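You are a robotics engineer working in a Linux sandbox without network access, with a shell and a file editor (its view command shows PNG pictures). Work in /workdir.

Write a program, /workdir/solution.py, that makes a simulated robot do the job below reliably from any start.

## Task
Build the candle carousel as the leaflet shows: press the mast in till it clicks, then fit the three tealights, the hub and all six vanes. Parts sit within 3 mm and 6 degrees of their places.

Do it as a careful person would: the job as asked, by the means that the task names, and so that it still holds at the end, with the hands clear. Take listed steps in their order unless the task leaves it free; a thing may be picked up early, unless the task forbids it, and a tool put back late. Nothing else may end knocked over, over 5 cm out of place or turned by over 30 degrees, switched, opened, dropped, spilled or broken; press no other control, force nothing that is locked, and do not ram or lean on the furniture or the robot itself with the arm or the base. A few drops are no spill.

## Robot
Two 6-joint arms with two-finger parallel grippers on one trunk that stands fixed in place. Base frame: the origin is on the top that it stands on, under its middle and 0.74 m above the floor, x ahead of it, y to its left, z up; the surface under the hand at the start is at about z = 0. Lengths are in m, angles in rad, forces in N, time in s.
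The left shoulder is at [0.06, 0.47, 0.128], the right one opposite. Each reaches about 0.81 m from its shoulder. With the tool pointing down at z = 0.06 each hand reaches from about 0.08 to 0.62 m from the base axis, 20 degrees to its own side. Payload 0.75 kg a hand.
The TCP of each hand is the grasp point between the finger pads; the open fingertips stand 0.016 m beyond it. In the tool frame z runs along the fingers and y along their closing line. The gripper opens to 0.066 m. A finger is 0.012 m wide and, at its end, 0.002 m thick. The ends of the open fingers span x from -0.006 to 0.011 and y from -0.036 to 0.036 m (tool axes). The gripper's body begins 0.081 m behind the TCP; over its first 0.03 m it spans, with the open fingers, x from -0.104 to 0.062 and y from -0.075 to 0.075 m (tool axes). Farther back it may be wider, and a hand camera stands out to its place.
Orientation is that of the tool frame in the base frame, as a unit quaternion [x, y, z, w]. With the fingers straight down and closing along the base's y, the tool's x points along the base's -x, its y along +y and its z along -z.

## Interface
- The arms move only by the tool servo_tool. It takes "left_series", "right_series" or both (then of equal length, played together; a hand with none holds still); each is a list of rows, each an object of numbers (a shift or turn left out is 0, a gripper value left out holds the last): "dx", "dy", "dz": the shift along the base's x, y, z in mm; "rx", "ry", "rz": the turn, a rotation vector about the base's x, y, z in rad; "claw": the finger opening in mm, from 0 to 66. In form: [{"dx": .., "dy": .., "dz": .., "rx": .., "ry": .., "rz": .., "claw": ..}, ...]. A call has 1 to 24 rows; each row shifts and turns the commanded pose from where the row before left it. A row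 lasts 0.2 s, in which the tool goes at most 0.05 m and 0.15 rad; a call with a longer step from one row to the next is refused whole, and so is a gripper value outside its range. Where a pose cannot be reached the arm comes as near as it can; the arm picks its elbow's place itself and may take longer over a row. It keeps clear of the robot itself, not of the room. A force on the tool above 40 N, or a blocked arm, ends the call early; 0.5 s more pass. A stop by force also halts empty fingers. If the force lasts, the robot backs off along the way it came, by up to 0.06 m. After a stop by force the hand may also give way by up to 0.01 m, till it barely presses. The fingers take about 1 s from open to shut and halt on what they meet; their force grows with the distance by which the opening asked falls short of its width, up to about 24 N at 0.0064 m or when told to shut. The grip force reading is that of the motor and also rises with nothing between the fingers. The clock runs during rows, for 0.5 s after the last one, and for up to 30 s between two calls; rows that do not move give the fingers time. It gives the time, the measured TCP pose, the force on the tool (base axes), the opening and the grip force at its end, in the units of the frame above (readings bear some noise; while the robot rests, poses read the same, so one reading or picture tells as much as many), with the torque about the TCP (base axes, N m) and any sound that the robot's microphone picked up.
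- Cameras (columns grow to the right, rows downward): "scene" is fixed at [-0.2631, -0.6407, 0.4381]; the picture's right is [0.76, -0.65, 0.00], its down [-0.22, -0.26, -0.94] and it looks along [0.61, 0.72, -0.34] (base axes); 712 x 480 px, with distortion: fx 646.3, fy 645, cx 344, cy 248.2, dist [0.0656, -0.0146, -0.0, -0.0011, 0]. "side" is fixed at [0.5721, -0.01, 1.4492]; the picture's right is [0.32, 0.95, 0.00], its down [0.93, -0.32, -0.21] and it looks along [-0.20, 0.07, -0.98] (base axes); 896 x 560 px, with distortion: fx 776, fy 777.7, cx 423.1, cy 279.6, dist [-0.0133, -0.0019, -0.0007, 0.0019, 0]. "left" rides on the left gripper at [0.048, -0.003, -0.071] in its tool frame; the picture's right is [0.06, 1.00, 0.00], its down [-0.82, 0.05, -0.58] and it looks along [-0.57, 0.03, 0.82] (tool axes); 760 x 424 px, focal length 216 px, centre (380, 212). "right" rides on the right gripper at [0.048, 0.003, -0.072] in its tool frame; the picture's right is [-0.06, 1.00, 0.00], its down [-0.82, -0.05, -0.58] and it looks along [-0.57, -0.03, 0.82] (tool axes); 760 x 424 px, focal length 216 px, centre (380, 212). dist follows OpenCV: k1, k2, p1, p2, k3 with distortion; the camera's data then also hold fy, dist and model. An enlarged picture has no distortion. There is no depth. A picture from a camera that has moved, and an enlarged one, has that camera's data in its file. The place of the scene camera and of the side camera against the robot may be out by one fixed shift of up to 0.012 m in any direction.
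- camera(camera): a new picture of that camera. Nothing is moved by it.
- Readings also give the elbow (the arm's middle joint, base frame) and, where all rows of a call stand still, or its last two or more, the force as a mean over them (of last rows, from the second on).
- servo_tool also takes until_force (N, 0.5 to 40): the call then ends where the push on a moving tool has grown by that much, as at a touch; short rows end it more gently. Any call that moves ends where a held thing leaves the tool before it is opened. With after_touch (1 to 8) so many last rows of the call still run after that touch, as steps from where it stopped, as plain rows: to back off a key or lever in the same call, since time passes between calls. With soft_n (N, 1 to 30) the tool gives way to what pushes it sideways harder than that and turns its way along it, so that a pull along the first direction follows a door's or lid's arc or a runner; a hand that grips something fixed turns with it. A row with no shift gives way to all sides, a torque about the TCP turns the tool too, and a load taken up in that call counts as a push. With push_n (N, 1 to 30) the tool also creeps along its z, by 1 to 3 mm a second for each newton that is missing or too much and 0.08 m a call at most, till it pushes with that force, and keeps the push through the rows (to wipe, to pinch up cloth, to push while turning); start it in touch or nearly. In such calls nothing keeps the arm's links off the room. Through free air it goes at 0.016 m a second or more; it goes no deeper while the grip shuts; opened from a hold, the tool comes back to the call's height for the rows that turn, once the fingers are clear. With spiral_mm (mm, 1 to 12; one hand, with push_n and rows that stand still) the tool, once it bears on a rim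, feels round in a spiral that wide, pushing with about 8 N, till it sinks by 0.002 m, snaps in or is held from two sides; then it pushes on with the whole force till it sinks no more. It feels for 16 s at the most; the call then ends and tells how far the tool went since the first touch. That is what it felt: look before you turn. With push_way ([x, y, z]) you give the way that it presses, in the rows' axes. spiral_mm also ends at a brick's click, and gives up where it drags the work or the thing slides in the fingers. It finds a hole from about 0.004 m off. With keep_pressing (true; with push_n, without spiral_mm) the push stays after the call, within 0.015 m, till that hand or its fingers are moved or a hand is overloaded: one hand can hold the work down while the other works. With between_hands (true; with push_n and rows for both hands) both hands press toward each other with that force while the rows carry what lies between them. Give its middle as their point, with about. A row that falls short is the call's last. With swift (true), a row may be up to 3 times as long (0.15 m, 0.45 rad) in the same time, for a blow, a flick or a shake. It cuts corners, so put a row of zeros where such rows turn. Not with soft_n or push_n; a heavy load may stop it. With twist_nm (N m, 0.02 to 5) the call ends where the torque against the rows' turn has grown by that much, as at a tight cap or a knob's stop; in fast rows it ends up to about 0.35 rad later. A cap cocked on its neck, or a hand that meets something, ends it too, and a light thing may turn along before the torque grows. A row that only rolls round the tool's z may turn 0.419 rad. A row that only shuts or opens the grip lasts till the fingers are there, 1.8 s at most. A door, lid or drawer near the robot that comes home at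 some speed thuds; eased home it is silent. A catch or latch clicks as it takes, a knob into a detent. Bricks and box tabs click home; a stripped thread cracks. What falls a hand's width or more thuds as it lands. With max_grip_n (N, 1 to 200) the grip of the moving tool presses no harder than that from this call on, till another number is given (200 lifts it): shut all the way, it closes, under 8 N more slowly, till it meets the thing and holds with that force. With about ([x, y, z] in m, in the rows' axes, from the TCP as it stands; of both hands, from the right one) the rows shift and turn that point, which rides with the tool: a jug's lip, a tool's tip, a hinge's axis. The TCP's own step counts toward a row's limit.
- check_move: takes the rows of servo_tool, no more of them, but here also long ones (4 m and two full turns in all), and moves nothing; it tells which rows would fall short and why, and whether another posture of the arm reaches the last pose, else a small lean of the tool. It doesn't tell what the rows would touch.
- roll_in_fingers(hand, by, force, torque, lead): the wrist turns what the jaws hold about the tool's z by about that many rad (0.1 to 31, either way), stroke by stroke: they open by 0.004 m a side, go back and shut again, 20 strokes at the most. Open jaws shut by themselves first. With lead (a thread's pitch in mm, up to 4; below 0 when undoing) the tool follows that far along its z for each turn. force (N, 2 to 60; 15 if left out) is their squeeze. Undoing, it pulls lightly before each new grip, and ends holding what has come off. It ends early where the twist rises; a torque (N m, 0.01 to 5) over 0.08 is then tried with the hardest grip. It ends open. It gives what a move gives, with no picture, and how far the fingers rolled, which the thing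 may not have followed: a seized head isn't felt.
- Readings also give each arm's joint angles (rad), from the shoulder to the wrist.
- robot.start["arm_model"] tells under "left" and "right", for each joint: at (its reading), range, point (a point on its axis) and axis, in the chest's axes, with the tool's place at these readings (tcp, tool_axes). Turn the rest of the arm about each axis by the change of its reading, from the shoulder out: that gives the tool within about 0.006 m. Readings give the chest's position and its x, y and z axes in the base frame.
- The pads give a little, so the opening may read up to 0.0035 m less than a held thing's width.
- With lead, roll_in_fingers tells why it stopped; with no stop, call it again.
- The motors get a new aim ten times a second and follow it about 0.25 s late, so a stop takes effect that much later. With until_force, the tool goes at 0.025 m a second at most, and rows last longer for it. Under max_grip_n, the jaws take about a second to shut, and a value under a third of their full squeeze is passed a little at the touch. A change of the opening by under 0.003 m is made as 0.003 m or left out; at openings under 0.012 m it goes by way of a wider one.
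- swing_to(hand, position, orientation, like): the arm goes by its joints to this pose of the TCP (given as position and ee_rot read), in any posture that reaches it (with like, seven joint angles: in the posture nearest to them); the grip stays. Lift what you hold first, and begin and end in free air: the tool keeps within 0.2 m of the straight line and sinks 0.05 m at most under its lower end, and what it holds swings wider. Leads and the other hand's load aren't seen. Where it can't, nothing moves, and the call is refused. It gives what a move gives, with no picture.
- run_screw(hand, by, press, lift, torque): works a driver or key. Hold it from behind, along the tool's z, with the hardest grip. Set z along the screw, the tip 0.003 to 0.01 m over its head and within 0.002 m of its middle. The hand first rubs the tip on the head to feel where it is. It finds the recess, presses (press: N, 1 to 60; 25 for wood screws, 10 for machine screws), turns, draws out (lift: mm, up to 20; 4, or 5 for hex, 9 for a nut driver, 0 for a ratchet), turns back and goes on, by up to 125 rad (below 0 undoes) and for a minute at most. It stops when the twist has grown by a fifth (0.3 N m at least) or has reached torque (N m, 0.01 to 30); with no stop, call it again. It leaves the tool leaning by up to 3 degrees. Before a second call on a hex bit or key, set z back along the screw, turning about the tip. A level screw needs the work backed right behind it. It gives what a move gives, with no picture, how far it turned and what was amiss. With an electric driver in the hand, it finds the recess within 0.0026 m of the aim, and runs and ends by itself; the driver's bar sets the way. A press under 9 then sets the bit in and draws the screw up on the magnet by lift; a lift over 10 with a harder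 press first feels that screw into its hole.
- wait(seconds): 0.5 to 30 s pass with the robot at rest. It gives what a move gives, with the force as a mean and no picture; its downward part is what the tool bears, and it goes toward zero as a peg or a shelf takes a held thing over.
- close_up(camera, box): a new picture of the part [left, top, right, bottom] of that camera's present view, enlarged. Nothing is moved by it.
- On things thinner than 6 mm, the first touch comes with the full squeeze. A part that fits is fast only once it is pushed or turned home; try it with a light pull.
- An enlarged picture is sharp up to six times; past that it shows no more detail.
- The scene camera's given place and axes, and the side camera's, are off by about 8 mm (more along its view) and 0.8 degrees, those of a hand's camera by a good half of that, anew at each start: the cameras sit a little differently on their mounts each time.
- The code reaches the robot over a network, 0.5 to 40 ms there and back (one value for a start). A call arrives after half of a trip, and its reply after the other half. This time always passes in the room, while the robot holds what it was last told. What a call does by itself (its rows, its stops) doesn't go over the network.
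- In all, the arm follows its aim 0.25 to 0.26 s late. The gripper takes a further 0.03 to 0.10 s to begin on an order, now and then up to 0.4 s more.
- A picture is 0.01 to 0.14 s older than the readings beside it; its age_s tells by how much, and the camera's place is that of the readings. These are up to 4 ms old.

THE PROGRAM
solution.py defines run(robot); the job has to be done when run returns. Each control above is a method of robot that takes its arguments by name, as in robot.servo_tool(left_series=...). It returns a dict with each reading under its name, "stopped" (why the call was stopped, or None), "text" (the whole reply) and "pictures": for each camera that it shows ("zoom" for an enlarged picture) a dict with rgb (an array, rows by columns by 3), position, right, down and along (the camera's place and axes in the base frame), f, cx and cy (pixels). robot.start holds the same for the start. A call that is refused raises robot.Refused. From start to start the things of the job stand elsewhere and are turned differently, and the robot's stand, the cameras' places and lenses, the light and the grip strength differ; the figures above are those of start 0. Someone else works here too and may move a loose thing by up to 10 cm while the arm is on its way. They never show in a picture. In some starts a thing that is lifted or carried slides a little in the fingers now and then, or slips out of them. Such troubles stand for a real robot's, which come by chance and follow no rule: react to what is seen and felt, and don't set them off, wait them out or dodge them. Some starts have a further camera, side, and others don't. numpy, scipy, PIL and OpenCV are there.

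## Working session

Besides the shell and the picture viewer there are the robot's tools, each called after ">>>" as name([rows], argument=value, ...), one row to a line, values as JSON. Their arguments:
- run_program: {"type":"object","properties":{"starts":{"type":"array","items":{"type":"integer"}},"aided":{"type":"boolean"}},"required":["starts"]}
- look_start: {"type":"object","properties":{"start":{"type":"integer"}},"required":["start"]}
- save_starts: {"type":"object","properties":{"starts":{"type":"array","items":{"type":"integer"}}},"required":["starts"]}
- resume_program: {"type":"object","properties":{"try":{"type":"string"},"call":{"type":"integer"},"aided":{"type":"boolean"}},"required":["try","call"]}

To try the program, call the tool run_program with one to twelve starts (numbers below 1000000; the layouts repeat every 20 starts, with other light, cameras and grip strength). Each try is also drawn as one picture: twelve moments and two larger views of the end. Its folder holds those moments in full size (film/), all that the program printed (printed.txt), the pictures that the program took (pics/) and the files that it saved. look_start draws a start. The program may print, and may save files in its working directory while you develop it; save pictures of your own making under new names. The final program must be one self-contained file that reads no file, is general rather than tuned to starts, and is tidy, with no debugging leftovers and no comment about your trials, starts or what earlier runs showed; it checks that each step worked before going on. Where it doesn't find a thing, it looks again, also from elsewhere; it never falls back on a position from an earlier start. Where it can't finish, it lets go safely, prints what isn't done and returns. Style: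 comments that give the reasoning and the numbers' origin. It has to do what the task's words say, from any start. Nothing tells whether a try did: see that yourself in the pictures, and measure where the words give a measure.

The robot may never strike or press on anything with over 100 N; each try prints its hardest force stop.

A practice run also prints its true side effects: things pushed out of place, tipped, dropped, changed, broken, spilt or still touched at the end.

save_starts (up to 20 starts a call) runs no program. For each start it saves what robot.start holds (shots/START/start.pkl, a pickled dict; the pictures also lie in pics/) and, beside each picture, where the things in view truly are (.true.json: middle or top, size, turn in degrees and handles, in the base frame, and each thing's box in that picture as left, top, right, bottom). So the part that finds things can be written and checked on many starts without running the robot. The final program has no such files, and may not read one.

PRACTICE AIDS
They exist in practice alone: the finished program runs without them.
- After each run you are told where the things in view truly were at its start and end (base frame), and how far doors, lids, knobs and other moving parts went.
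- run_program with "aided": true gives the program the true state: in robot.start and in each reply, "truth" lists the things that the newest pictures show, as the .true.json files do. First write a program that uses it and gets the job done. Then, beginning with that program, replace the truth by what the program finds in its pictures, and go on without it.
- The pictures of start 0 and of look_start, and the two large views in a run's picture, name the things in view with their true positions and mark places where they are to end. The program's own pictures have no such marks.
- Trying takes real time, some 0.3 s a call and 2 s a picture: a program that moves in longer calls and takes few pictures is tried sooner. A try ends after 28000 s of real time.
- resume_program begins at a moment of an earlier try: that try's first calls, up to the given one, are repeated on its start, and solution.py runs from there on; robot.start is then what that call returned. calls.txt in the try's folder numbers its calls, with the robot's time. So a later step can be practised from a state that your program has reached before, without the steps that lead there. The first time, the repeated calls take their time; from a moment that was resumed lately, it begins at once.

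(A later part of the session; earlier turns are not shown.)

>>> run_program(starts=[25,30,34,37], aided=true)

```text
start 25: the program ran to its end; ended at 367 s after 265 calls; force stops 0; side effects: none; picture: runs/021_start25/film.png
truly, at the start (base frame, m): red heart tealight middle [0.197, 0.272, 0.021], turned 55.0 degrees; red heart tealight middle [0.143, 0.183, 0.015], turned -53.0 degrees; red heart tealight middle [0.255, 0.344, 0.021], turned 113.0 degrees; fan hub middle [0.435, 0.229, 0.026], turned 116.0 degrees; petal vane middle [0.125, -0.002, 0.013], turned 146.0 degrees; petal vane middle [0.309, -0.192, 0.021], turned 143.0 degrees; petal vane middle [0.43, -0.174, 0.019], turned -134.0 degrees; petal vane middle [0.104, -0.239, 0.011], turned 64.0 degrees; petal vane middle [0.294, -0.416, 0.014], turned -160.0 degrees; petal vane middle [0.403, -0.328, 0.016], turned 17.0 degrees; brass mast middle [0.393, 0.13, 0.088], turned -90.0 degrees; carousel base middle [0.313, -0.02, 0.019], turned -90.0 degrees; teal work board middle [0.323, -0.02, 0.014], turned -90.0 degrees; candle carousel leaflet middle [0.595, -0.033, 0.133], turned -89.0 degrees
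truly, at the end (base frame, m): red heart tealight middle [0.197, 0.272, 0.021], turned 55.0 degrees; red heart tealight middle [0.142, 0.183, 0.015], turned -53.0 degrees; red heart tealight middle [0.255, 0.344, 0.021], turned 113.0 degrees; fan hub middle [0.313, -0.02, 0.161], turned 147.0 degrees; petal vane middle [0.125, -0.002, 0.013], turned 146.0 degrees; petal vane middle [0.309, -0.192, 0.021], turned 143.0 degrees; petal vane middle [0.43, -0.174, 0.019], turned -134.0 degrees; petal vane middle [0.104, -0.239, 0.011], turned 64.0 degrees; petal vane middle [0.294, -0.416, 0.014], turned -160.0 degrees; petal vane middle [0.403, -0.328, 0.016], turned 17.0 degrees; brass mast middle [0.313, -0.02, 0.09], turned 178.0 degrees; carousel base middle [0.313, -0.02, 0.019], turned -90.0 degrees; teal work board middle [0.323, -0.02, 0.014], turned -90.0 degrees; candle carousel leaflet middle [0.595, -0.033, 0.133], turned -89.0 degrees

start 30: the program ran to its end; ended at 194 s after 127 calls; force stops 0; side effects: carousel hub is still touched; picture: runs/021_start30/film.png
truly, at the start (base frame, m): red heart tealight middle [0.26, 0.397, 0.021], turned -166.0 degrees; red heart tealight middle [0.162, -0.015, 0.012], turned -156.0 degrees; red heart tealight middle [0.203, 0.336, 0.018], turned 30.0 degrees; fan hub middle [0.459, 0.356, 0.026], turned 133.0 degrees; petal vane middle [0.284, -0.084, 0.019], turned -18.0 degrees; petal vane middle [0.447, -0.181, 0.015], turned -52.0 degrees; petal vane middle [0.491, 0.224, 0.019], turned 75.0 degrees; petal vane middle [0.292, -0.347, 0.019], turned -109.0 degrees; petal vane middle [0.342, -0.225, 0.023], turned -82.0 degrees; petal vane middle [0.452, -0.296, 0.019], turned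 62.0 degrees; brass mast middle [0.443, 0.18, 0.088], turned -90.0 degrees; carousel base middle [0.363, 0.03, 0.019], turned -90.0 degrees; teal work board middle [0.373, 0.03, 0.014], turned -90.0 degrees; candle carousel leaflet middle [0.64, 0.03, 0.133], turned -90.0 degrees
truly, at the end (base frame, m): red heart tealight middle [0.26, 0.397, 0.021], turned -166.0 degrees; red heart tealight middle [0.162, -0.015, 0.012], turned -156.0 degrees; red heart tealight middle [0.203, 0.336, 0.018], turned 29.0 degrees; fan hub middle [0.364, 0.028, 0.195], turned -25.0 degrees; petal vane middle [0.284, -0.084, 0.019], turned -18.0 degrees; petal vane middle [0.447, -0.182, 0.015], turned -51.0 degrees; petal vane middle [0.491, 0.224, 0.019], turned 75.0 degrees; petal vane middle [0.292, -0.347, 0.019], turned -109.0 degrees; petal vane middle [0.342, -0.225, 0.023], turned -82.0 degrees; petal vane middle [0.452, -0.296, 0.019], turned 62.0 degrees; brass mast middle [0.363, 0.03, 0.09], turned 178.0 degrees; carousel base middle [0.363, 0.03, 0.019], turned -90.0 degrees; teal work board middle [0.373, 0.03, 0.014], turned -90.0 degrees; candle carousel leaflet middle [0.64, 0.03, 0.133], turned -90.0 degrees

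start 34: the program ran to its end; ended at 302 s after 225 calls; force stops 0; side effects: none; picture: runs/021_start34/film.png
truly, at the start (base frame, m): red heart tealight middle [0.233, 0.32, 0.021], turned 32.0 degrees; red heart tealight middle [0.164, -0.07, 0.021], turned -171.0 degrees; red heart tealight middle [0.159, 0.17, 0.02], turned 34.0 degrees; fan hub middle [0.425, 0.175, 0.026], turned -167.0 degrees; petal vane middle [0.159, -0.306, 0.01], turned 69.0 degrees; petal vane middle [0.308, -0.246, 0.029], turned -90.0 degrees; petal vane middle [0.387, -0.191, 0.021], turned -4.0 degrees; petal vane middle [0.26, -0.437, 0.015], turned 99.0 degrees; petal vane middle [0.468, -0.311, 0.019], turned 168.0 degrees; petal vane middle [0.38, -0.415, 0.019], turned -134.0 degrees; brass mast middle [0.393, 0.08, 0.088], turned -90.0 degrees; carousel base middle [0.313, -0.07, 0.019], turned -90.0 degrees; teal work board middle [0.323, -0.07, 0.014], turned -90.0 degrees; candle carousel leaflet middle [0.603, -0.059, 0.133], turned -90.0 degrees
truly, at the end (base frame, m): red heart tealight middle [0.233, 0.32, 0.021], turned 32.0 degrees; red heart tealight middle [0.164, -0.07, 0.021], turned -171.0 degrees; red heart tealight middle [0.158, 0.17, 0.02], turned 34.0 degrees; fan hub middle [0.313, -0.07, 0.161], turned 24.0 degrees; petal vane middle [0.159, -0.306, 0.01], turned 69.0 degrees; petal vane middle [0.308, -0.246, 0.029], turned -90.0 degrees; petal vane middle [0.387, -0.191, 0.021], turned -4.0 degrees; petal vane middle [0.26, -0.437, 0.015], turned 99.0 degrees; petal vane middle [0.469, -0.311, 0.019], turned 168.0 degrees; petal vane middle [0.38, -0.415, 0.019], turned -134.0 degrees; brass mast middle [0.313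, -0.07, 0.09], turned -149.0 degrees; carousel base middle [0.313, -0.07, 0.019], turned -90.0 degrees; teal work board middle [0.323, -0.07, 0.014], turned -90.0 degrees; candle carousel leaflet middle [0.603, -0.059, 0.133], turned -90.0 degrees

start 37: the program ran to its end; ended at 339 s after 235 calls; force stops 0; side effects: none; picture: runs/021_start37/film.png
truly, at the start (base frame, m): red heart tealight middle [0.248, 0.265, 0.021], turned 141.0 degrees; red heart tealight middle [0.264, 0.36, 0.021], turned 72.0 degrees; red heart tealight middle [0.153, 0.243, 0.018], turned 89.0 degrees; fan hub middle [0.327, 0.253, 0.026], turned -90.0 degrees; petal vane middle [0.11, -0.003, 0.011], turned 154.0 degrees; petal vane middle [0.308, -0.196, 0.029], turned -90.0 degrees; petal vane middle [0.454, 0.111, 0.019], turned -92.0 degrees; petal vane middle [0.199, -0.335, 0.019], turned 142.0 degrees; petal vane middle [0.387, -0.287, 0.03], turned 17.0 degrees; petal vane middle [0.407, -0.394, 0.014], turned -148.0 degrees; brass mast middle [0.393, 0.13, 0.088], turned -90.0 degrees; carousel base middle [0.313, -0.02, 0.019], turned -90.0 degrees; teal work board middle [0.323, -0.02, 0.014], turned -90.0 degrees; candle carousel leaflet middle [0.59, -0.02, 0.133], turned -90.0 degrees
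truly, at the end (base frame, m): red heart tealight middle [0.248, 0.265, 0.021], turned 141.0 degrees; red heart tealight middle [0.264, 0.36, 0.021], turned 72.0 degrees; red heart tealight middle [0.152, 0.243, 0.018], turned 89.0 degrees; fan hub middle [0.313, -0.02, 0.161], turned 27.0 degrees; petal vane middle [0.11, -0.003, 0.011], turned 154.0 degrees; petal vane middle [0.308, -0.196, 0.029], turned -90.0 degrees; petal vane middle [0.454, 0.111, 0.019], turned -92.0 degrees; petal vane middle [0.199, -0.335, 0.019], turned 142.0 degrees; petal vane middle [0.387, -0.287, 0.03], turned 17.0 degrees; petal vane middle [0.407, -0.394, 0.014], turned -148.0 degrees; brass mast middle [0.313, -0.02, 0.09], turned 178.0 degrees; carousel base middle [0.313, -0.02, 0.019], turned -90.0 degrees; teal work board middle [0.323, -0.02, 0.014], turned -90.0 degrees; candle carousel leaflet middle [0.59, -0.02, 0.133], turned -90.0 degrees
```

```bash
cd /workdir; f(){ sed -n '/STATE survey/,$p' $1/log.txt | grep -v '^ *[~^]*$' | grep -v '^  File\|^    \w' | cut -c1-170; }; f runs/021_start37 | head -64; echo; f runs/021_start30 | sed -n '20,75p'
```

```text
  36    56 STATE survey call 36
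  36    56 PLAN mast [ 70. 150.  88.] l w12 lean15 c0.39 -> l w12 lean15 c0.42 on base yaw -90 spin 0
  39    71 refit mast share 0.97 226 [-0.1  -0.41  1.58  0.44 -0.84  0.24]
  39    71    view 1 ERR [-1.2 -1.   1.6] yaw 0.0 tilt 1.0/0 true [ 70. 150.  88.] -90
  47    79 at grasp [-0.22  0.41 -1.08]
  48    80 shut on 12.0 of 12.5 33.7
  51    83 refit mast share 0.95 221 [ 1.2  -0.46 -0.02 -0.02 -0.8  -0.12]
  51    83    view 2 ERR [-1.7 -1.4  1.8] yaw 0.0 tilt 1.2/0 true [ 69. 150. 119.] -90
  51    83 DELIVER mast l w12 lean-1 c0.00 -> l w12 lean14 c0.40 on base yaw -90 spin 0
  53    86 refit mast share 0.94 157 [ 0.01 -0.15 -0.24  0.1   0.1   0.11]
  53    86    view 3 ERR [-0.8  1.5  1.4] yaw 0.0 tilt 0.5/1 true [ -9.  -3. 122.] 180
  53    86 refit base share 0.96 225 [ 0.33  0.07 -0.49 -0.02 -0.03  0.02]
  53    86    view 4 ERR [ 0.3  0.1 -0.5] yaw 0.0 tilt 0.0/0 true [-10.   0.  19.] -90
  56    90 lowered to 17.0 [-0.66  0.14 -0.56] [ 0.24  0.26 -0.08] [-4.0, 8.7, -3.4]
  57    91 lowered to 7.0 [-0.83  0.35 -1.66] [ 0.24  0.26 -0.06] [5.4, -8.9, 0.9]
  58    93 lowered to -1.0 [-0.38 -0.95  4.06] [-0.13  0.05 -0.11] [3.8, -8.8, 3.2]
  60    96 TEXT heard: snap
  65   101 refit mast share 0.92 226 [-0.2  -0.09  1.05 -0.46 -0.27  0.09]
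  65   101    view 5 ERR [-0.3  0.6  0.6] yaw -0.0 tilt 0.6/0 true [-10.   0.  90.] 178
  65   101 sits mast True 1.2921489245823397 0.5367378488858947
  65   101 STATE mast1 call 65
  65   101 PLAN hub [  4.07 273.04  26.12] l w15 lean15 c0.54 -> l w15 lean15 c0.61 on mast yaw -32 spin 0
  67   106 refit hub share 0.99 312 [ 0.07 -0.2  -0.76 -0.02  0.07 -0.24]
  67   106    view 6 ERR [ 0.2 -0.1 -0.6] yaw -0.2 tilt 0.0/0 true [  4. 273.  26.] -90
  69   109 at grasp [0.49 0.01 0.13]
  70   110 shut on 13.899999999999999 of 15.0 33.1
  73   112 refit hub share 0.88 207 [-0.25  0.03  0.27 -0.15  0.17 -0.03]
  73   112    view 7 ERR [-0.6 -0.4 -0.3] yaw -0.3 tilt 0.3/0 true [  6. 275.  61.] -90
  73   112 DELIVER hub l w15 lean-1 c0.00 -> l w15 lean15 c0.69 on mast yaw -32 spin 0
  77   121 refit hub share 0.83 218 [-0.23  0.17 -0.43  0.93  1.18 -1.3 ]
  77   121    view 8 ERR [ 0.9  0.1 -1.2] yaw -1.6 tilt 1.9/1 true [-40.  29. 203.] 88
  77   121 refit mast share 0.89 202 [ 0.05  0.41  0.05 -0.05  0.01  0.  ]
  77   121    view 9 ERR [0.1 0.5 0.1] yaw -0.0 tilt 0.0/0 true [-10.   0.  90.] 178
  78   122 lowered to 34.0 [ 0.72 -0.75  2.08] [-0.17 -0.24 -0.07] [-3.1, 7.1, -3.5]
  83   127 lowered to 21.0 [ 1.21 -0.73  2.83] [-0.43 -0.43 -0.45] [2.6, -7.2, 0.3]
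  84   129 lowered to 11.000000000000002 [-0.19  0.11  1.35] [-0.3   0.19  0.18] [4.5, -8.5, 1.7]
  85   131 lowered to -1.0 [0.14 0.07 1.84] [-0.17  0.13 -0.04] [3.6, -7.2, 2.9]
  89   135 refit hub share 0.86 301 [ 0.46 -0.13 -3.4   0.02  0.08  0.83]
  89   135    view 10 ERR [ 0.5 -0.1 -0.4] yaw 0.4 tilt 0.1/0 true [-10.   0. 161.] 88
  91   137 refit hub share 0.86 300 [ 0.6   0.1  -3.3   0.06  0.01  0.03]
  91   137    view 11 ERR [ 0.6  0.1 -0.3] yaw 0.4 tilt 0.1/0 true [-10.   0. 161.] 88
  92   137 refit hub share 0.86 300 [ 0.6   0.12 -3.41  0.06 -0.01 -0.01]
  92   137    view 12 ERR [ 0.6  0.1 -0.4] yaw 0.4 tilt 0.1/0 true [-10.   0. 161.] 88
  92   137 sits hub True 3.465717712136279 0.05867902155974157
  94   141 refit hub share 0.90 629 [ 0.28  0.22 -3.7   0.19  0.    0.18]
  94   141    view 13 ERR [ 0.3  0.2 -0.7] yaw 0.6 tilt 0.2/0 true [-10.   0. 161.] 88
  94   141 sits hub True 3.71107604016169 0.18751848937243681
  94   141 TROUBLE Traceback (most recent call last):
<run_path>.Trouble: the hub doesn't sit in its place
  94   141 STATE hub0 call 94
  94   141 PLAN hub [ -9.72   0.17 160.3 ] r w15 lean0 c0.51 -> r w15 lean0 c0.51 on mast yaw -32 spin 0
  98   155 refit hub share 0.92 353 [ 0.13 -0.07 -0.03 -0.08 -0.14 -0.15]
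  98   155    view 14 ERR [ 0.4  0.1 -0.7] yaw 0.4 tilt 0.2/0 true [-10.   0. 161.] 88
 102   160 at grasp [-0.41 -0.52 -1.26]
 103   161 shut on 14.1 of 15.0 32.7
 106   163 refit hub share 0.83 256 [ 0.12 -0.28  0.28 -0.09 -0.61 -0.07]
 106   163    view 15 ERR [ 0.1  0.  -0.6] yaw 0.2 tilt 1.2/1 true [-11.  -1. 198.] 88
 106   163 DELIVER hub r w15 lean-1 c0.00 -> r w15 lean0 c0.65 on mast yaw -92 spin 0
 110   175 refit hub share 0.88 257 [ 0.04 -0.03 -0.08  0.05 -0.17  0.03]
 110   175    view 16 ERR [ 0.5  0.2 -0.4] yaw -0.5 tilt 0.1/0 true [-51. -11. 201.] 28
 110   175 refit mast share 0.88 83 [ 0.44  0.43  0.01  0.03  0.03 -0.  ]
 110   175    view 17 ERR [0.5 0.4 0. ] yaw -0.0 tilt 0.0/0 true [-10.   0.  90.] 178
 111   176 lowered to 34.0 [ 1.99 -2.47  1.89] [ 0.01 -0.17 -0.53] [-6.8, -9.9, -4.8]
 112   177 lowered to 21.0 [-0.19  0.34 -0.88] [ 0.29  0.67 -0.05] [7.6, 13.4, 3.8]

  56    93 sits mast True 1.2810286077650639 0.32864640702012426
  56    93 STATE mast1 call 56
  56    93 PLAN hub [ 86.16 326.01  26.48] l w15 lean15 c0.55 -> l w15 lean15 c0.59 on mast yaw 96 spin 0
  58    98 refit hub share 1.00 304 [ 1.03 -0.52 -1.18  0.16  0.2  -0.09]
  58    98    view 6 ERR [ 1.2 -0.6 -0.7] yaw -0.1 tilt 0.2/0 true [ 86. 326.  26.] 133
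  60   100 at grasp [-0.63  0.19  0.52]
  61   102 shut on 13.799999999999999 of 15.0 33.0
  64   104 refit hub share 0.95 214 [-0.12  0.14 -0.03 -0.07 -0.01  0.07]
  64   104    view 7 ERR [ 1.5 -0.2 -1.1] yaw -0.6 tilt 0.6/0 true [ 85. 326.  61.] 134
  64   104 DELIVER hub l w15 lean-1 c0.00 -> l w15 lean15 c0.55 on mast yaw 96 spin 0
  67   112 refit hub share 0.84 213 [-0.37  0.11 -0.59  0.5   1.64 -1.15]
  67   112    view 8 ERR [ 0.   0.2 -0.5] yaw -0.9 tilt 2.0/1 true [-45.  24. 203.] -25
  67   112 refit mast share 0.72 223 [ 0.13  0.01  0.03 -0.01 -0.06  0.  ]
  67   112    view 9 ERR [0.1 0.  0. ] yaw -0.0 tilt 0.1/0 true [-10.   0.  90.] 178
  68   113 lowered to 34.0 [ 0.98 -0.68  1.56] [-0.49 -0.08  0.54] [-4.3, 7.6, -3.7]
  73   118 lowered to 21.0 [ 0.54  0.1  -1.8 ] [0.03 0.24 0.1 ] [4.8, -7.3, 1.1]
  74   119 lowered to 11.000000000000002 [-0.37 -0.35 -0.24] [-0.13  0.18  0.1 ] [5.5, -7.6, 1.8]
  75   121 lowered to -1.0 [-0.16 -0.2   3.89] [-0.15  0.06 -0.1 ] [5.1, -5.9, 1.6]
  79   124 refit hub share 0.89 311 [-0.41  0.03 -3.28 -0.25 -0.16  1.21]
  79   124    view 10 ERR [-0.5  0.1 -0.3] yaw -0.3 tilt 0.3/0 true [-10.   0. 161.] -23
  81   126 refit hub share 0.88 311 [-0.34 -0.06 -3.45 -0.26 -0.19 -0.01]
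  81   126    view 11 ERR [-0.4  0.  -0.4] yaw -0.3 tilt 0.3/0 true [-10.   0. 161.] -23
  82   126 refit hub share 0.88 311 [-0.35 -0.05 -3.57 -0.25 -0.15 -0.01]
  82   126    view 12 ERR [-0.4  0.  -0.6] yaw -0.3 tilt 0.3/0 true [-10.   0. 161.] -23
  82   126 sits hub True 3.588700121115892 0.29301880381159645
  84   130 refit hub share 0.91 652 [-0.53  0.05 -3.84  0.14  0.27 -0.03]
  84   130    view 13 ERR [-0.4  0.  -0.8] yaw -0.3 tilt 0.3/0 true [-10.   0. 161.] -23
  84   130 sits hub True 3.861628077534299 0.3029098757452881
  84   130 TROUBLE Traceback (most recent call last):
<run_path>.Trouble: the hub doesn't sit in its place
  84   130 STATE hub0 call 84
  84   130 PLAN hub [-10.45   0.01 160.16] l w15 lean15 c0.59 -> l w15 lean15 c0.59 on mast yaw 96 spin 0
  86   134 refit hub share 0.88 316 [-0.06 -0.24  0.25 -0.25 -0.14  0.01]
  86   134    view 14 ERR [-0.5 -0.2 -0.6] yaw -0.3 tilt 0.2/0 true [-10.   0. 161.] -23
  89   138 at grasp [ 0.22  0.34 -1.17]
  90   139 shut on 14.1 of 15.0 33.3
  93   141 refit hub share 0.87 215 [-0.17 -0.03 -0.05  0.59  1.45  1.32]
  93   141    view 15 ERR [-0.1  0.2 -0.8] yaw 1.4 tilt 1.9/0 true [ -9.   0. 195.] -23
  93   141 DELIVER hub l w15 lean-1 c0.00 -> l w15 lean17 c0.70 on mast yaw 96 spin 0
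  96   144 refit hub share 0.82 215 [ 0.24 -0.14  0.37 -0.66 -1.43 -1.19]
  96   144    view 16 ERR [-0.4 -0.2 -1.2] yaw -0.5 tilt 1.3/1 true [-42.  25. 200.] -25
  96   144 refit mast share 0.75 208 [-0.24  0.09  0.07 -0.04  0.02  0.  ]
  96   144    view 17 ERR [-0.2  0.1  0.1] yaw -0.0 tilt 0.0/0 true [-10.   0.  90.] 178
  97   146 lowered to 34.0 [ 1.53  0.55 -0.21] [-0.03 -0.22 -0.11] [-5.8, 7.2, -4.6]
 101   150 lowered to 21.0 [ 0.07 -0.28 -0.2 ] [-0.2   0.22  0.22] [1.3, -0.4, -2.1]
 102   151 lowered to 11.000000000000002 [0.15 0.02 2.31] [-0.18  0.2   0.  ] [4.6, -8.4, 1.4]
 103   153 lowered to -1.0 [-0.11  0.08 -0.1 ] [-0.06  0.16 -0.24] [5.7, -9.0, 1.7]
 107   156 refit hub share 0.88 316 [-0.28  0.27 -3.16 -0.29 -0.27 -0.06]
 107   156    view 18 ERR [-0.4  0.4 -0.2] yaw 0.5 tilt 0.4/0 true [-10.   0. 161.] -25
 109   158 refit hub share 0.88 316 [ 0.02  0.19 -3.4  -0.34 -0.3  -0.04]
 109   158    view 19 ERR [-0.1  0.3 -0.4] yaw 0.4 tilt 0.5/0 true [-10.   0. 161.] -25
 110   158 refit hub share 0.87 316 [ 0.01  0.22 -3.58 -0.35 -0.26 -0.01]
 110   158    view 20 ERR [-0.1  0.3 -0.6] yaw 0.4 tilt 0.4/0 true [-10.   0. 161.] -25
 110   158 sits hub True 3.594448960965013 0.433597473911416
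 112   162 refit hub share 0.91 658 [-0.02  0.28 -3.4   0.22  0.09 -0.06]
 112   162    view 21 ERR [ 0.   0.2 -0.4] yaw 0.4 tilt 0.2/0 true [-10.   0. 161.] -25
```

```bash
cd /workdir; ls; wc -l src/*.py dev/*.py
```

```text
dev
pics
runs
shots
solution.py
src
start0
v
   299 src/a_geom.py
   123 src/b_models.py
   258 src/c_vision.py
   114 src/d_kinematics.py
   223 src/e_arm.py
   215 src/f_scene.py
   224 src/g_finding.py
   213 src/h_cell.py
   357 src/i_grasps.py
   288 src/j_hands.py
   206 src/k_job.py
     9 dev/build.py
    32 dev/dv.py
     9 dev/dv2.py
    72 dev/k0.py
    55 dev/k1.py
     5 dev/ld.py
    48 dev/mock.py
    12 dev/off.py
    98 dev/pm.py
    15 dev/sheet.py
    45 dev/sv.py
    17 dev/t1.py
    17 dev/t10.py
    29 dev/t11.py
    42 dev/t12.py
    17 dev/t13.py
    27 dev/t14.py
    13 dev/t15.py
    27 dev/t16.py
     4 dev/t17.py
    14 dev/t18.py
    18 dev/t2.py
    15 dev/t20.py
     3 dev/t21.py
    56 dev/t22.py
    13 dev/t23.py
    21 dev/t24.py
    21 dev/t25.py
    15 dev/t26.py
    33 dev/t27.py
     6 dev/t28.py
    17 dev/t3.py
     6 dev/t30.py
     8 dev/t31.py
    14 dev/t32.py
     6 dev/t33.py
     7 dev/t34.py
     9 dev/t35.py
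     6 dev/t36.py
     6 dev/t37.py
    16 dev/t38.py
    18 dev/t39.py
    14 dev/t4.py
    21 dev/t40.py
    20 dev/t41.py
    19 dev/t43.py
    22 dev/t44.py
    16 dev/t45.py
    16 dev/t46.py
    15 dev/t47.py
    14 dev/t5.py
    23 dev/t6.py
    20 dev/t7.py
    39 dev/t8.py
    21 dev/t9.py
    17 dev/vw.py
    10 dev/wd.py
    23 dev/x_1.py
    22 dev/x_2.py
    15 dev/x_3.py
    39 dev/x_4.py
    35 dev/x_5.py
    74 dev/x_6.py
    13 dev/x_7.py
    24 dev/x_body.py
    27 dev/x_ctrl.py
    24 dev/x_ctrl2.py
     8 dev/x_survey.py
    72 dev/xlib.py
  4104 total
```

```bash
cd /workdir; cat src/a_geom.py src/b_models.py
```

```text
import collections
import contextlib
import copy
import functools
import itertools
import math

import cv2
import numpy as np
from scipy.spatial import ConvexHull, cKDTree
from scipy.spatial.transform import Rotation

cv2.setNumThreads(1)
MM = 1e-3
DEG = math.pi / 180
X, Y, Z = np.eye(3)


# --------------------------------------------------------------------------
# Rigid motions (4x4 matrices; a_b maps coordinates of frame b into frame a)
# --------------------------------------------------------------------------

def rot(vector):
    return cv2.Rodrigues(np.asarray(vector, float))[0]


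def rot_vector(R):
    axis = np.array([R[2, 1] - R[1, 2], R[0, 2] - R[2, 0], R[1, 0] - R[0, 1]]) / 2
    sine, cosine = np.linalg.norm(axis), (np.trace(R) - 1) / 2
    if cosine < -0.999:
        return cv2.Rodrigues(np.ascontiguousarray(R))[0].ravel()
    return axis * (math.atan2(sine, cosine) / sine) if sine > 1e-9 else axis


def frame(R=None, p=(0, 0, 0)):
    M = np.eye(4)
    if R is not None:
        M[:3, :3] = R
    M[:3, 3] = p
    return M


def shift(x=0.0, y=0.0, z=0.0):
    return frame(None, (x, y, z))


def turn(axis, angle):
    return frame(rot(np.asarray(axis) * angle))


def inverse(M):
    return frame(M[:3, :3].T, -M[:3, :3].T @ M[:3, 3])


def apply(M, points):
    return np.asarray(points) @ M[:3, :3].T + M[:3, 3]


def unit(v):
    return v / np.maximum(np.linalg.norm(v, axis=-1, keepdims=True), 1e-12)


def difference(A, B):
    """Shift and rotation vector, both in world axes, that take pose A to pose B."""
    return np.r_[B[:3, 3] - A[:3, 3], rot_vector(B[:3, :3] @ A[:3, :3].T)]


def moved(M, step):
    """The inverse of difference(): M shifted, and turned about its own origin."""
    return frame(rot(step[3:]) @ M[:3, :3], M[:3, 3] + step[:3])


def apart(A, B):
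    d = difference(A, B)
    return np.linalg.norm(d[:3]), np.linalg.norm(d[3:])


def swing(a, b):
    """The smallest rotation that takes direction a to direction b."""
    axis = np.cross(a, b)
    if np.linalg.norm(axis) < 1e-9 and np.dot(a, b) < 0:
        return rot(math.pi * unit(np.cross(a, [0.36, 0.48, 0.8])))
    return rot(unit(axis) * math.atan2(np.linalg.norm(axis), np.dot(a, b)))


def tilt(M):
    return math.acos(np.clip(M[2, 2], -1, 1))


def yaw(M):
    return math.atan2(M[1, 0], M[0, 0])


def wrapped(angle):
    return (angle + math.pi) % (2 * math.pi) - math.pi


def level(M):
    return frame(swing(M[:3, 2], Z) @ M[:3, :3], M[:3, 3])


def orthonormal(M):
    u, _, vt = np.linalg.svd(M[:3, :3])
    return frame(u @ vt, M[:3, 3])


def heading(degrees):
    return rot(degrees * DEG * Z) @ X


def stack_dot(a, b):
    return np.einsum("...i,...i->...", a, b)


# --------------------------------------------------------------------------
# Shapes: unions of convex solids. One model serves to fit pictures, to work
# out what hides what, and to check clearances.
# --------------------------------------------------------------------------

class Solid:
    """The convex hull of some points (in mm), with its face planes and edges; see-through without a colour."""

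    def __init__(self, points, colour=None, outline=True):
        points = np.asarray(points, float) * MM
        hull = ConvexHull(points)
        self.colour = colour
        self.corners = points[hull.vertices]
        _, first = np.unique(np.round(hull.equations * [1, 1, 1, 100], 4) + 0.0, axis=0, return_index=True)
        self.normals, self.offsets = hull.equations[first, :3], hull.equations[first, 3]
        self.centre = (self.corners.min(0) + self.corners.max(0)) / 2
        self.radius = np.linalg.norm(self.corners - self.centre, axis=1).max()
        self.triangles = points[hull.simplices]
        self.triangle_normals = hull.equations[:, :3]
        self.edges = []
        for face, others in enumerate(hull.neighbors if outline else ()):
            for k, other in enumerate(others):
                n1, n2 = hull.equations[face, :3], hull.equations[other, :3]
                if other > face and n1 @ n2 < 0.9995:
                    a, b = points[np.delete(hull.simplices[face], k)]
                    # Only folds sharper than 60 degrees show reliably as a step in shade.
                    self.edges.append((a, b, n1, n2, n1 @ n2 < 0.5, colour, None))


def ring(radius, sides=32):
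    angles = np.arange(sides) * 2 * math.pi / sides
    return radius * np.c_[np.cos(angles), np.sin(angles)]


def rectangle(x0, x1, y0, y1):
    return np.array([[x0, y0], [x1, y0], [x1, y1], [x0, y1]], float)


def rounded(x0, x1, y0, y1, radius):
    arc = ring(radius, 12)[:4]
    centres = rectangle(x0 + radius, x1 - radius, y0 + radius, y1 - radius)
    return np.vstack([turned(arc, (k + 2) * math.pi / 2) + centre for k, centre in enumerate(centres)])


def at_height(outline, z):
    return np.c_[outline, np.full(len(outline), float(z))]


def prism(outline, z0, z1):
    return np.vstack([at_height(outline, z0), at_height(outline, z1)])


def chamfered(outline, z0, z1, chamfer):
    """A prism from z0 to z1 whose edges at z1 are broken."""
    return np.vstack([prism(outline, z0, z1 - math.copysign(chamfer, z1 - z0)), at_height(grown(outline, -chamfer), z1)])


def box(x0, x1, y0, y1, z0, z1):
    return prism(rectangle(x0, x1, y0, y1), z0, z1)


def lathe(profile, sides=32):
    return np.vstack([at_height(ring(r, sides), z) for r, z in profile])


def turned(outline, angle):
    c, s = math.cos(angle), math.sin(angle)
    return np.asarray(outline) @ np.array([[c, s], [-s, c]])


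def grown(outline, by):
    """A counter-clockwise outline with every side moved outward."""
    along = unit(np.roll(outline, -1, 0) - outline)
    out = np.c_[along[:, 1], -along[:, 0]]
    before = np.roll(out, 1, 0)
    return outline + by * (out + before) / np.maximum(1 + stack_dot(out, before), 0.3)[:, None]


def hole_edges(outline, top, chamfer, colour):
    """The edges of a chamfered hole in a level face (mm).

    The chamfer is lit like the face, so what shows is its lower edge, or its
    upper edge where the chamfer itself is turned away from the camera.
    """
    lower = at_height(outline, top - chamfer) * MM
    upper = at_height(grown(outline, chamfer), top) * MM
    edges = []
    for i in range(len(outline)):
        j = (i + 1) % len(outline)
        inward = np.cross(Z, unit(lower[j] - lower[i]))
        slope = unit(inward + Z)
        edges.append((lower[i], lower[j], slope, inward, True, colour, top * MM))
        edges.append((upper[i], upper[j], Z, slope, False, colour, top * MM))
    return edges


def rim_edges(outline, z, colour):
    """The rim of a level face, for things whose sides don't show reliably (mm)."""
    rim = at_height(outline, z) * MM
    return [(a, b, Z, unit(0.01 * np.cross(unit(b - a), Z) - Z), False, colour, None)
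            for a, b in zip(np.roll(rim, 1, 0), rim)]


def wall_edges(outline, z, side, colour):
    """Edges that show only where the wall below (side 1) or above (-1) them is turned away from the camera (mm)."""
    rim = at_height(outline, z) * MM
    return [(a, b, side * Z, np.cross(unit(b - a), Z), False, colour, None) for a, b in zip(np.roll(rim, 1, 0), rim)]


class Shape:
    """A rigid thing, with points strewn along its edges and over its skin."""

    def __init__(self, solids, spacing, edges=()):
        self.solids = solids
        self.entry = np.zeros(3)    # the point that enters the thing's seat first
        self.least_share = 0.55     # of its outline, a true fit finds this much at the least
        self.fuzz = 0.15 * MM       # how well the modelled edges agree with the real ones
        self.opaque = [s for s in solids if s.colour]
        self.corners = np.vstack([s.corners for s in solids])
        self.centre = (self.corners.min(0) + self.corners.max(0)) / 2
        self.radius = np.linalg.norm(self.corners - self.centre, axis=1).max()
        rows = []
        for a, b, n1, n2, fold, colour, face_z in [e for s in self.opaque for e in s.edges] + list(edges):
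            count = max(1, round(np.linalg.norm(b - a) / (spacing * MM)))
            along, out = unit(b - a), unit(n1 + n2)
            for t in (np.arange(count) + 0.5) / count:
                p = a + t * (b - a)
                probe = p + 0.3 * MM * out if face_z is None else np.r_[p[:2], face_z + 0.2 * MM]
                rows.append(np.r_[p, along, n1, n2, probe, fold, colour, face_z is not None])
        rows = np.array(rows).reshape(-1, 18)
        rows = rows[self.distance(rows[:, 12:15], self.opaque) > 0]
        self.points, self.along, self.normal1, self.normal2, self.probes = (rows[:, i:i + 3] for i in range(0, 15, 3))
        self.fold, self.colour, self.in_hole = rows[:, 15] > 0, rows[:, 16].astype(int), rows[:, 17] > 0

    def distance(self, points, solids=None):
        """Signed distance of points from the shape; near corners it errs on the short side."""
        return np.min([(points @ s.normals.T + s.offsets).max(-1) for s in solids or self.solids], axis=0)

    @functools.cache
    def skin(self, spacing, visible=False):
        """Points about `spacing` mm apart all over the surface, with their normals and colours."""
        rng = np.random.default_rng(0)
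        rows = []
        solids = self.opaque if visible else self.solids
        for s in solids:
            a, b, c = s.triangles.transpose(1, 0, 2)
            area = np.linalg.norm(np.cross(b - a, c - a), axis=1) / 2
            pick = rng.choice(len(area), int(8 * area.sum() / (spacing * MM) ** 2) + 8, p=area / area.sum())
            points = np.einsum("nk,nkj->nj", rng.dirichlet((1, 1, 1), len(pick)), s.triangles[pick])
            rows.append(np.c_[points, s.triangle_normals[pick], np.full(len(pick), s.colour or 0)])
        rows = np.vstack(rows)
        rows = rows[self.distance(rows[:, :3] + 0.1 * MM * rows[:, 3:6], solids) > 0]
        cells = np.c_[np.floor(rows[:, :3] / (spacing * MM)), np.round(rows[:, 3:6] * 0.8)]
        rows = rows[np.unique(cells, axis=0, return_index=True)[1]]
        return rows[:, :3], rows[:, 3:6], rows[:, 6].astype(int)

    @functools.cache
    def outposts(self):
        """Some thirty points that span the shape."""
        points = np.vstack([self.corners, self.skin(4)[0]])
        chosen = [np.argmax(np.linalg.norm(points - self.centre, axis=1))]
        nearest = np.inf
        for _ in range(29):
            nearest = np.minimum(nearest, np.linalg.norm(points - points[chosen[-1]], axis=1))
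            chosen.append(np.argmax(nearest))
        return points[chosen]

    def hides(self, eye, points):
        """Which points are hidden from the eye (both in this shape's frame)."""
        hidden = np.zeros(len(points), bool)
        rays = points - eye
        square = np.maximum(stack_dot(rays, rays), 1e-12)
        for s in self.opaque:
            to_centre = s.centre - eye
            t = np.clip(rays @ to_centre / square, 0, 1)
            miss = t * t * square - 2 * t * (rays @ to_centre) + to_centre @ to_centre
            near = np.flatnonzero((miss < s.radius ** 2) & ~hidden)
            if len(near):
                slope = rays[near] @ s.normals.T
                slope[np.abs(slope) < 1e-12] = 1e-12
                t = -(s.normals @ eye + s.offsets) / slope
                enter = np.where(slope < 0, t, 0).max(1)
                leave = np.where(slope > 0, t, 1).min(1)
                hidden[near] = np.maximum(enter, 0) < np.minimum(leave, 1)
        return hidden
# --------------------------------------------------------------------------
# The kit and the gripper. Sizes are in mm and were measured in close-ups.
# The world frame lies on the table under the middle of the work board.
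# --------------------------------------------------------------------------

TEAL, PINK, WOOD, BRASS, RED, CLEAR, WHITE, BLACK, GREY = range(1, 10)
BOARD_HALF, BOARD_TOP = np.array([0.16, 0.4]), 0.009
TABLE_HALF = np.array([0.375, 0.65])    # walls stand right behind its far edge and its left end
HOLDERS = [(x, y) for x in (-90, -15, 60) for y in (-135, -260)]
HOLDER_TOP = 26
STAND = (70, 150)
BASE_RADIUS, BASE_HEIGHT = 82.1, 20
BASE_POSE = shift(-0.01, 0, BOARD_TOP)
POCKET_DEPTH, SOCKET_DEPTH = 6, 14
MAST_LENGTH, NEEDLE_LENGTH = 150, 18     # the needle's length within the hub
HUB_TOP, SLOT_RADIUS = 15.6, 20.55
PEG_LENGTH, SHANK_HEIGHT, SHANK_WIDTH = 14, 13.4, 8.9
HALF_POCKET = np.array([(20.3, 0), (17.5, 4), (13.1, 9.1), (8.7, 13.9), (3.7, 18.5), (-1.5, 21.6), (-7, 23.1),
                        (-12.7, 22.4), (-17.4, 19.1), (-19.6, 14), (-18.9, 9.1), (-15.8, 5), (-13.5, 0)])
HALF_CUP = np.array([(18.6, 0), (15.9, 3.5), (11.5, 8.6), (7.2, 13.4), (2.2, 17.8), (-2.9, 20.6), (-8.1, 21.5),
                     (-12.9, 20.3), (-16.5, 17.5), (-18, 13.7), (-17.7, 10), (-15.4, 5.4), (-11.2, 0)])
POCKET, CUP = (np.vstack([half, half[-2:0:-1] * [1, -1]]) for half in (HALF_POCKET, HALF_CUP))
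WAX_HEIGHT, CUP_HEIGHT = 14.5, 18.4
# In the base's frame; the hearts point outward.
POCKETS = [turn(Z, k * 120 * DEG + math.pi) @ shift(0.05, 0, (BASE_HEIGHT - POCKET_DEPTH) * MM) for k in range(3)]
# In the hub's frame; a vane's frame has its origin where the peg meets the shank, x toward the petal.
SLOTS = [turn(Z, k * 60 * DEG) @ shift(SLOT_RADIUS * MM, 0, HUB_TOP * MM) for k in range(6)]
# The petal's frame in the vane's: x along its midrib, z normal to it.
PETAL = shift(0.0207, 0, 0.011) @ turn(X, 31.5 * DEG)


def board_shape():
    outline = rectangle(-160, 160, -400, 400)
    return Shape([Solid(prism(outline, 0, 9), TEAL, False)], 5, rim_edges(outline, 9, TEAL))


def blocks_shape():
    """The six vane holders and the mast's stand, which are glued to the board."""
    solids = [Solid(chamfered(rounded(-7, 7, -37, 11, 3) + at, 9, HOLDER_TOP, 0.8), WOOD) for at in HOLDERS]
    solids.append(Solid(chamfered(rounded(-16, 16, -16, 16, 3) + STAND, 9, 27, 0.8), WOOD))
    holes = [e for at in HOLDERS for e in hole_edges(rectangle(-2.8, 2.8, -3.8, 3.8) + at, HOLDER_TOP, 1.2, WOOD)]
    return Shape(solids, 1.5, holes)


def base_shape():
    holes = hole_edges(ring(5.2, 20), BASE_HEIGHT, 1.2, WHITE)
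    for pocket in POCKETS:
        holes += hole_edges(turned(POCKET + [50, 0], yaw(pocket)), BASE_HEIGHT, 1.15, WHITE)
    return Shape([Solid(prism(ring(BASE_RADIUS, 48), 0, BASE_HEIGHT), WHITE)], 2, holes)


def mast_shape():
    return Shape([Solid(lathe([(4, 0), (5, 1), (5, 14.5)], 24), BRASS),
                  Solid(lathe([(11, 14), (11, 16.8), (6.3, 21.6)], 24), BRASS),
                  Solid(lathe([(6.25, 15), (6.25, 128), (4.2, 130)], 24), BRASS),
                  Solid(lathe([(2, 129), (2, 147), (0.3, 150)], 12), GREY)], 1.5)


def hub_shape():
    slot = rectangle(SLOT_RADIUS - 3.7, SLOT_RADIUS + 3.7, -2.75, 2.75)
    holes = [e for k in range(6) for e in hole_edges(turned(slot, k * 60 * DEG), HUB_TOP, 1.25, WOOD)]
    return Shape([Solid(lathe([(27.1, 0), (28.1, 1), (28.1, HUB_TOP - 1), (27.1, HUB_TOP)], 48), WOOD),
                  Solid(lathe([(7.5, 5), (7.5, 30.5), (4.9, 33.7), (3.7, 34)], 24), WOOD)], 1, holes)


def vane_shape():
    t = np.arange(28) * 2 * math.pi / 28
    petal = np.c_[33 * (1 - np.cos(t)), 16.43 * np.sin(t) * (1 - 0.3 * np.cos(t))]
    return Shape([Solid(box(-4.45, 35.5, -SHANK_WIDTH / 2, SHANK_WIDTH / 2, 0, SHANK_HEIGHT), WOOD),
                  Solid(chamfered(rectangle(-3.5, 3.5, -2.5, 2.5), 1, -PEG_LENGTH, 1), WOOD),
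                  Solid(apply(PETAL, prism(petal, -0.85, 0.85) * MM) / MM, PINK)], 1)


def tealight_shape():
    """Red wax in a clear, tapering cup. The bright red ends at the wax's far edge, and at the cup's near rim."""
    halves = (slice(0, 13), list(range(12, 24)) + [0])
    edges = (wall_edges(CUP, WAX_HEIGHT, 1, RED) + wall_edges(CUP, CUP_HEIGHT, -1, RED)
             + wall_edges(grown(CUP, 1.2), CUP_HEIGHT, 1, CLEAR) + wall_edges(grown(CUP, -1), 0, -1, CLEAR))
    return Shape([Solid(prism(grown(CUP, 0.3)[half], 0, CUP_HEIGHT), None, False) for half in halves]
                 + [Solid(prism(grown(CUP, -1)[half], 1, WAX_HEIGHT), RED, False) for half in halves]
                 + [Solid(prism(ring(0.8, 6), WAX_HEIGHT, 24), None, False)], 1, edges)


TIP = np.array([0.00355, 0, 0.0157])    # between the ends of the fingers, in the tool frame
WIDE_OPEN = 0.066


def finger_section(z):
    """A finger tapers to 10 x 1.6 mm; its inner face leans by 6 degrees, so that the tips meet first."""
    back = TIP[2] / MM - z
    return at_height(rectangle(-1.4 - 0.377 * back, 8.5 + 0.199 * back, 0.108 * back, 1.6 + 0.448 * back), z)


@functools.cache
def fingers_shape(opening_mm):
    solids = []
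    for side in (1, -1):
        def placed(points):
            return (points + [0, opening_mm / 2, 0]) * [1, side, 1]
        end = Solid(placed(np.vstack([finger_section(15.7), finger_section(-26)])), BLACK)
        end.edges = [e[:4] + (False,) + e[5:] for e in end.edges if max(e[0][2], e[1][2]) > 0]
        shoulder = np.vstack([finger_section(-26), at_height(rectangle(-24, 21.5, 6, 25.5), -42)])
        heel = np.vstack([shoulder[4:], box(-27.5, 30, 7.3, 29, -63, -51)])
        solids += [end] + [Solid(placed(p), BLACK, False) for p in (shoulder, heel, box(-20, 22, 8.4, 29, -82, -62))]
    return Shape(solids, 1.5)


def gripper_shape():
    """Rail, motor, wrist, hand camera with its stalk, and the housing opposite to it."""
    boxes = [(-40, 32, -75, 75, -108, -80), (-42, 34, -24, 24, -146, -108), (-40, 40, -40, 40, -230, -146),
             (39, 63, -11, 11, -100, -73), (30, 42, -4, 4, -92, -82),
             (-105, -56, -24, 24, -138, -84), (-60, -38, -16, 16, -134, -106)]
    return Shape([Solid(box(*b), BLACK, False) for b in boxes], 1)


BOARD, BLOCKS, BASE, MAST, HUB, VANE, TEALIGHT, GRIPPER = (
    board_shape(), blocks_shape(), base_shape(), mast_shape(), hub_shape(), vane_shape(), tealight_shape(),
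    gripper_shape())
SHAPES = {"mast": MAST, "tealight": TEALIGHT, "hub": HUB, "vane": VANE}
VANE.entry, VANE.least_share = -PEG_LENGTH * MM * Z, 0.52
# Brass and glass show their outlines poorly.
MAST.least_share, MAST.fuzz = 0.4, 0.3 * MM
TEALIGHT.least_share, TEALIGHT.fuzz = 0.45, 0.45 * MM
```

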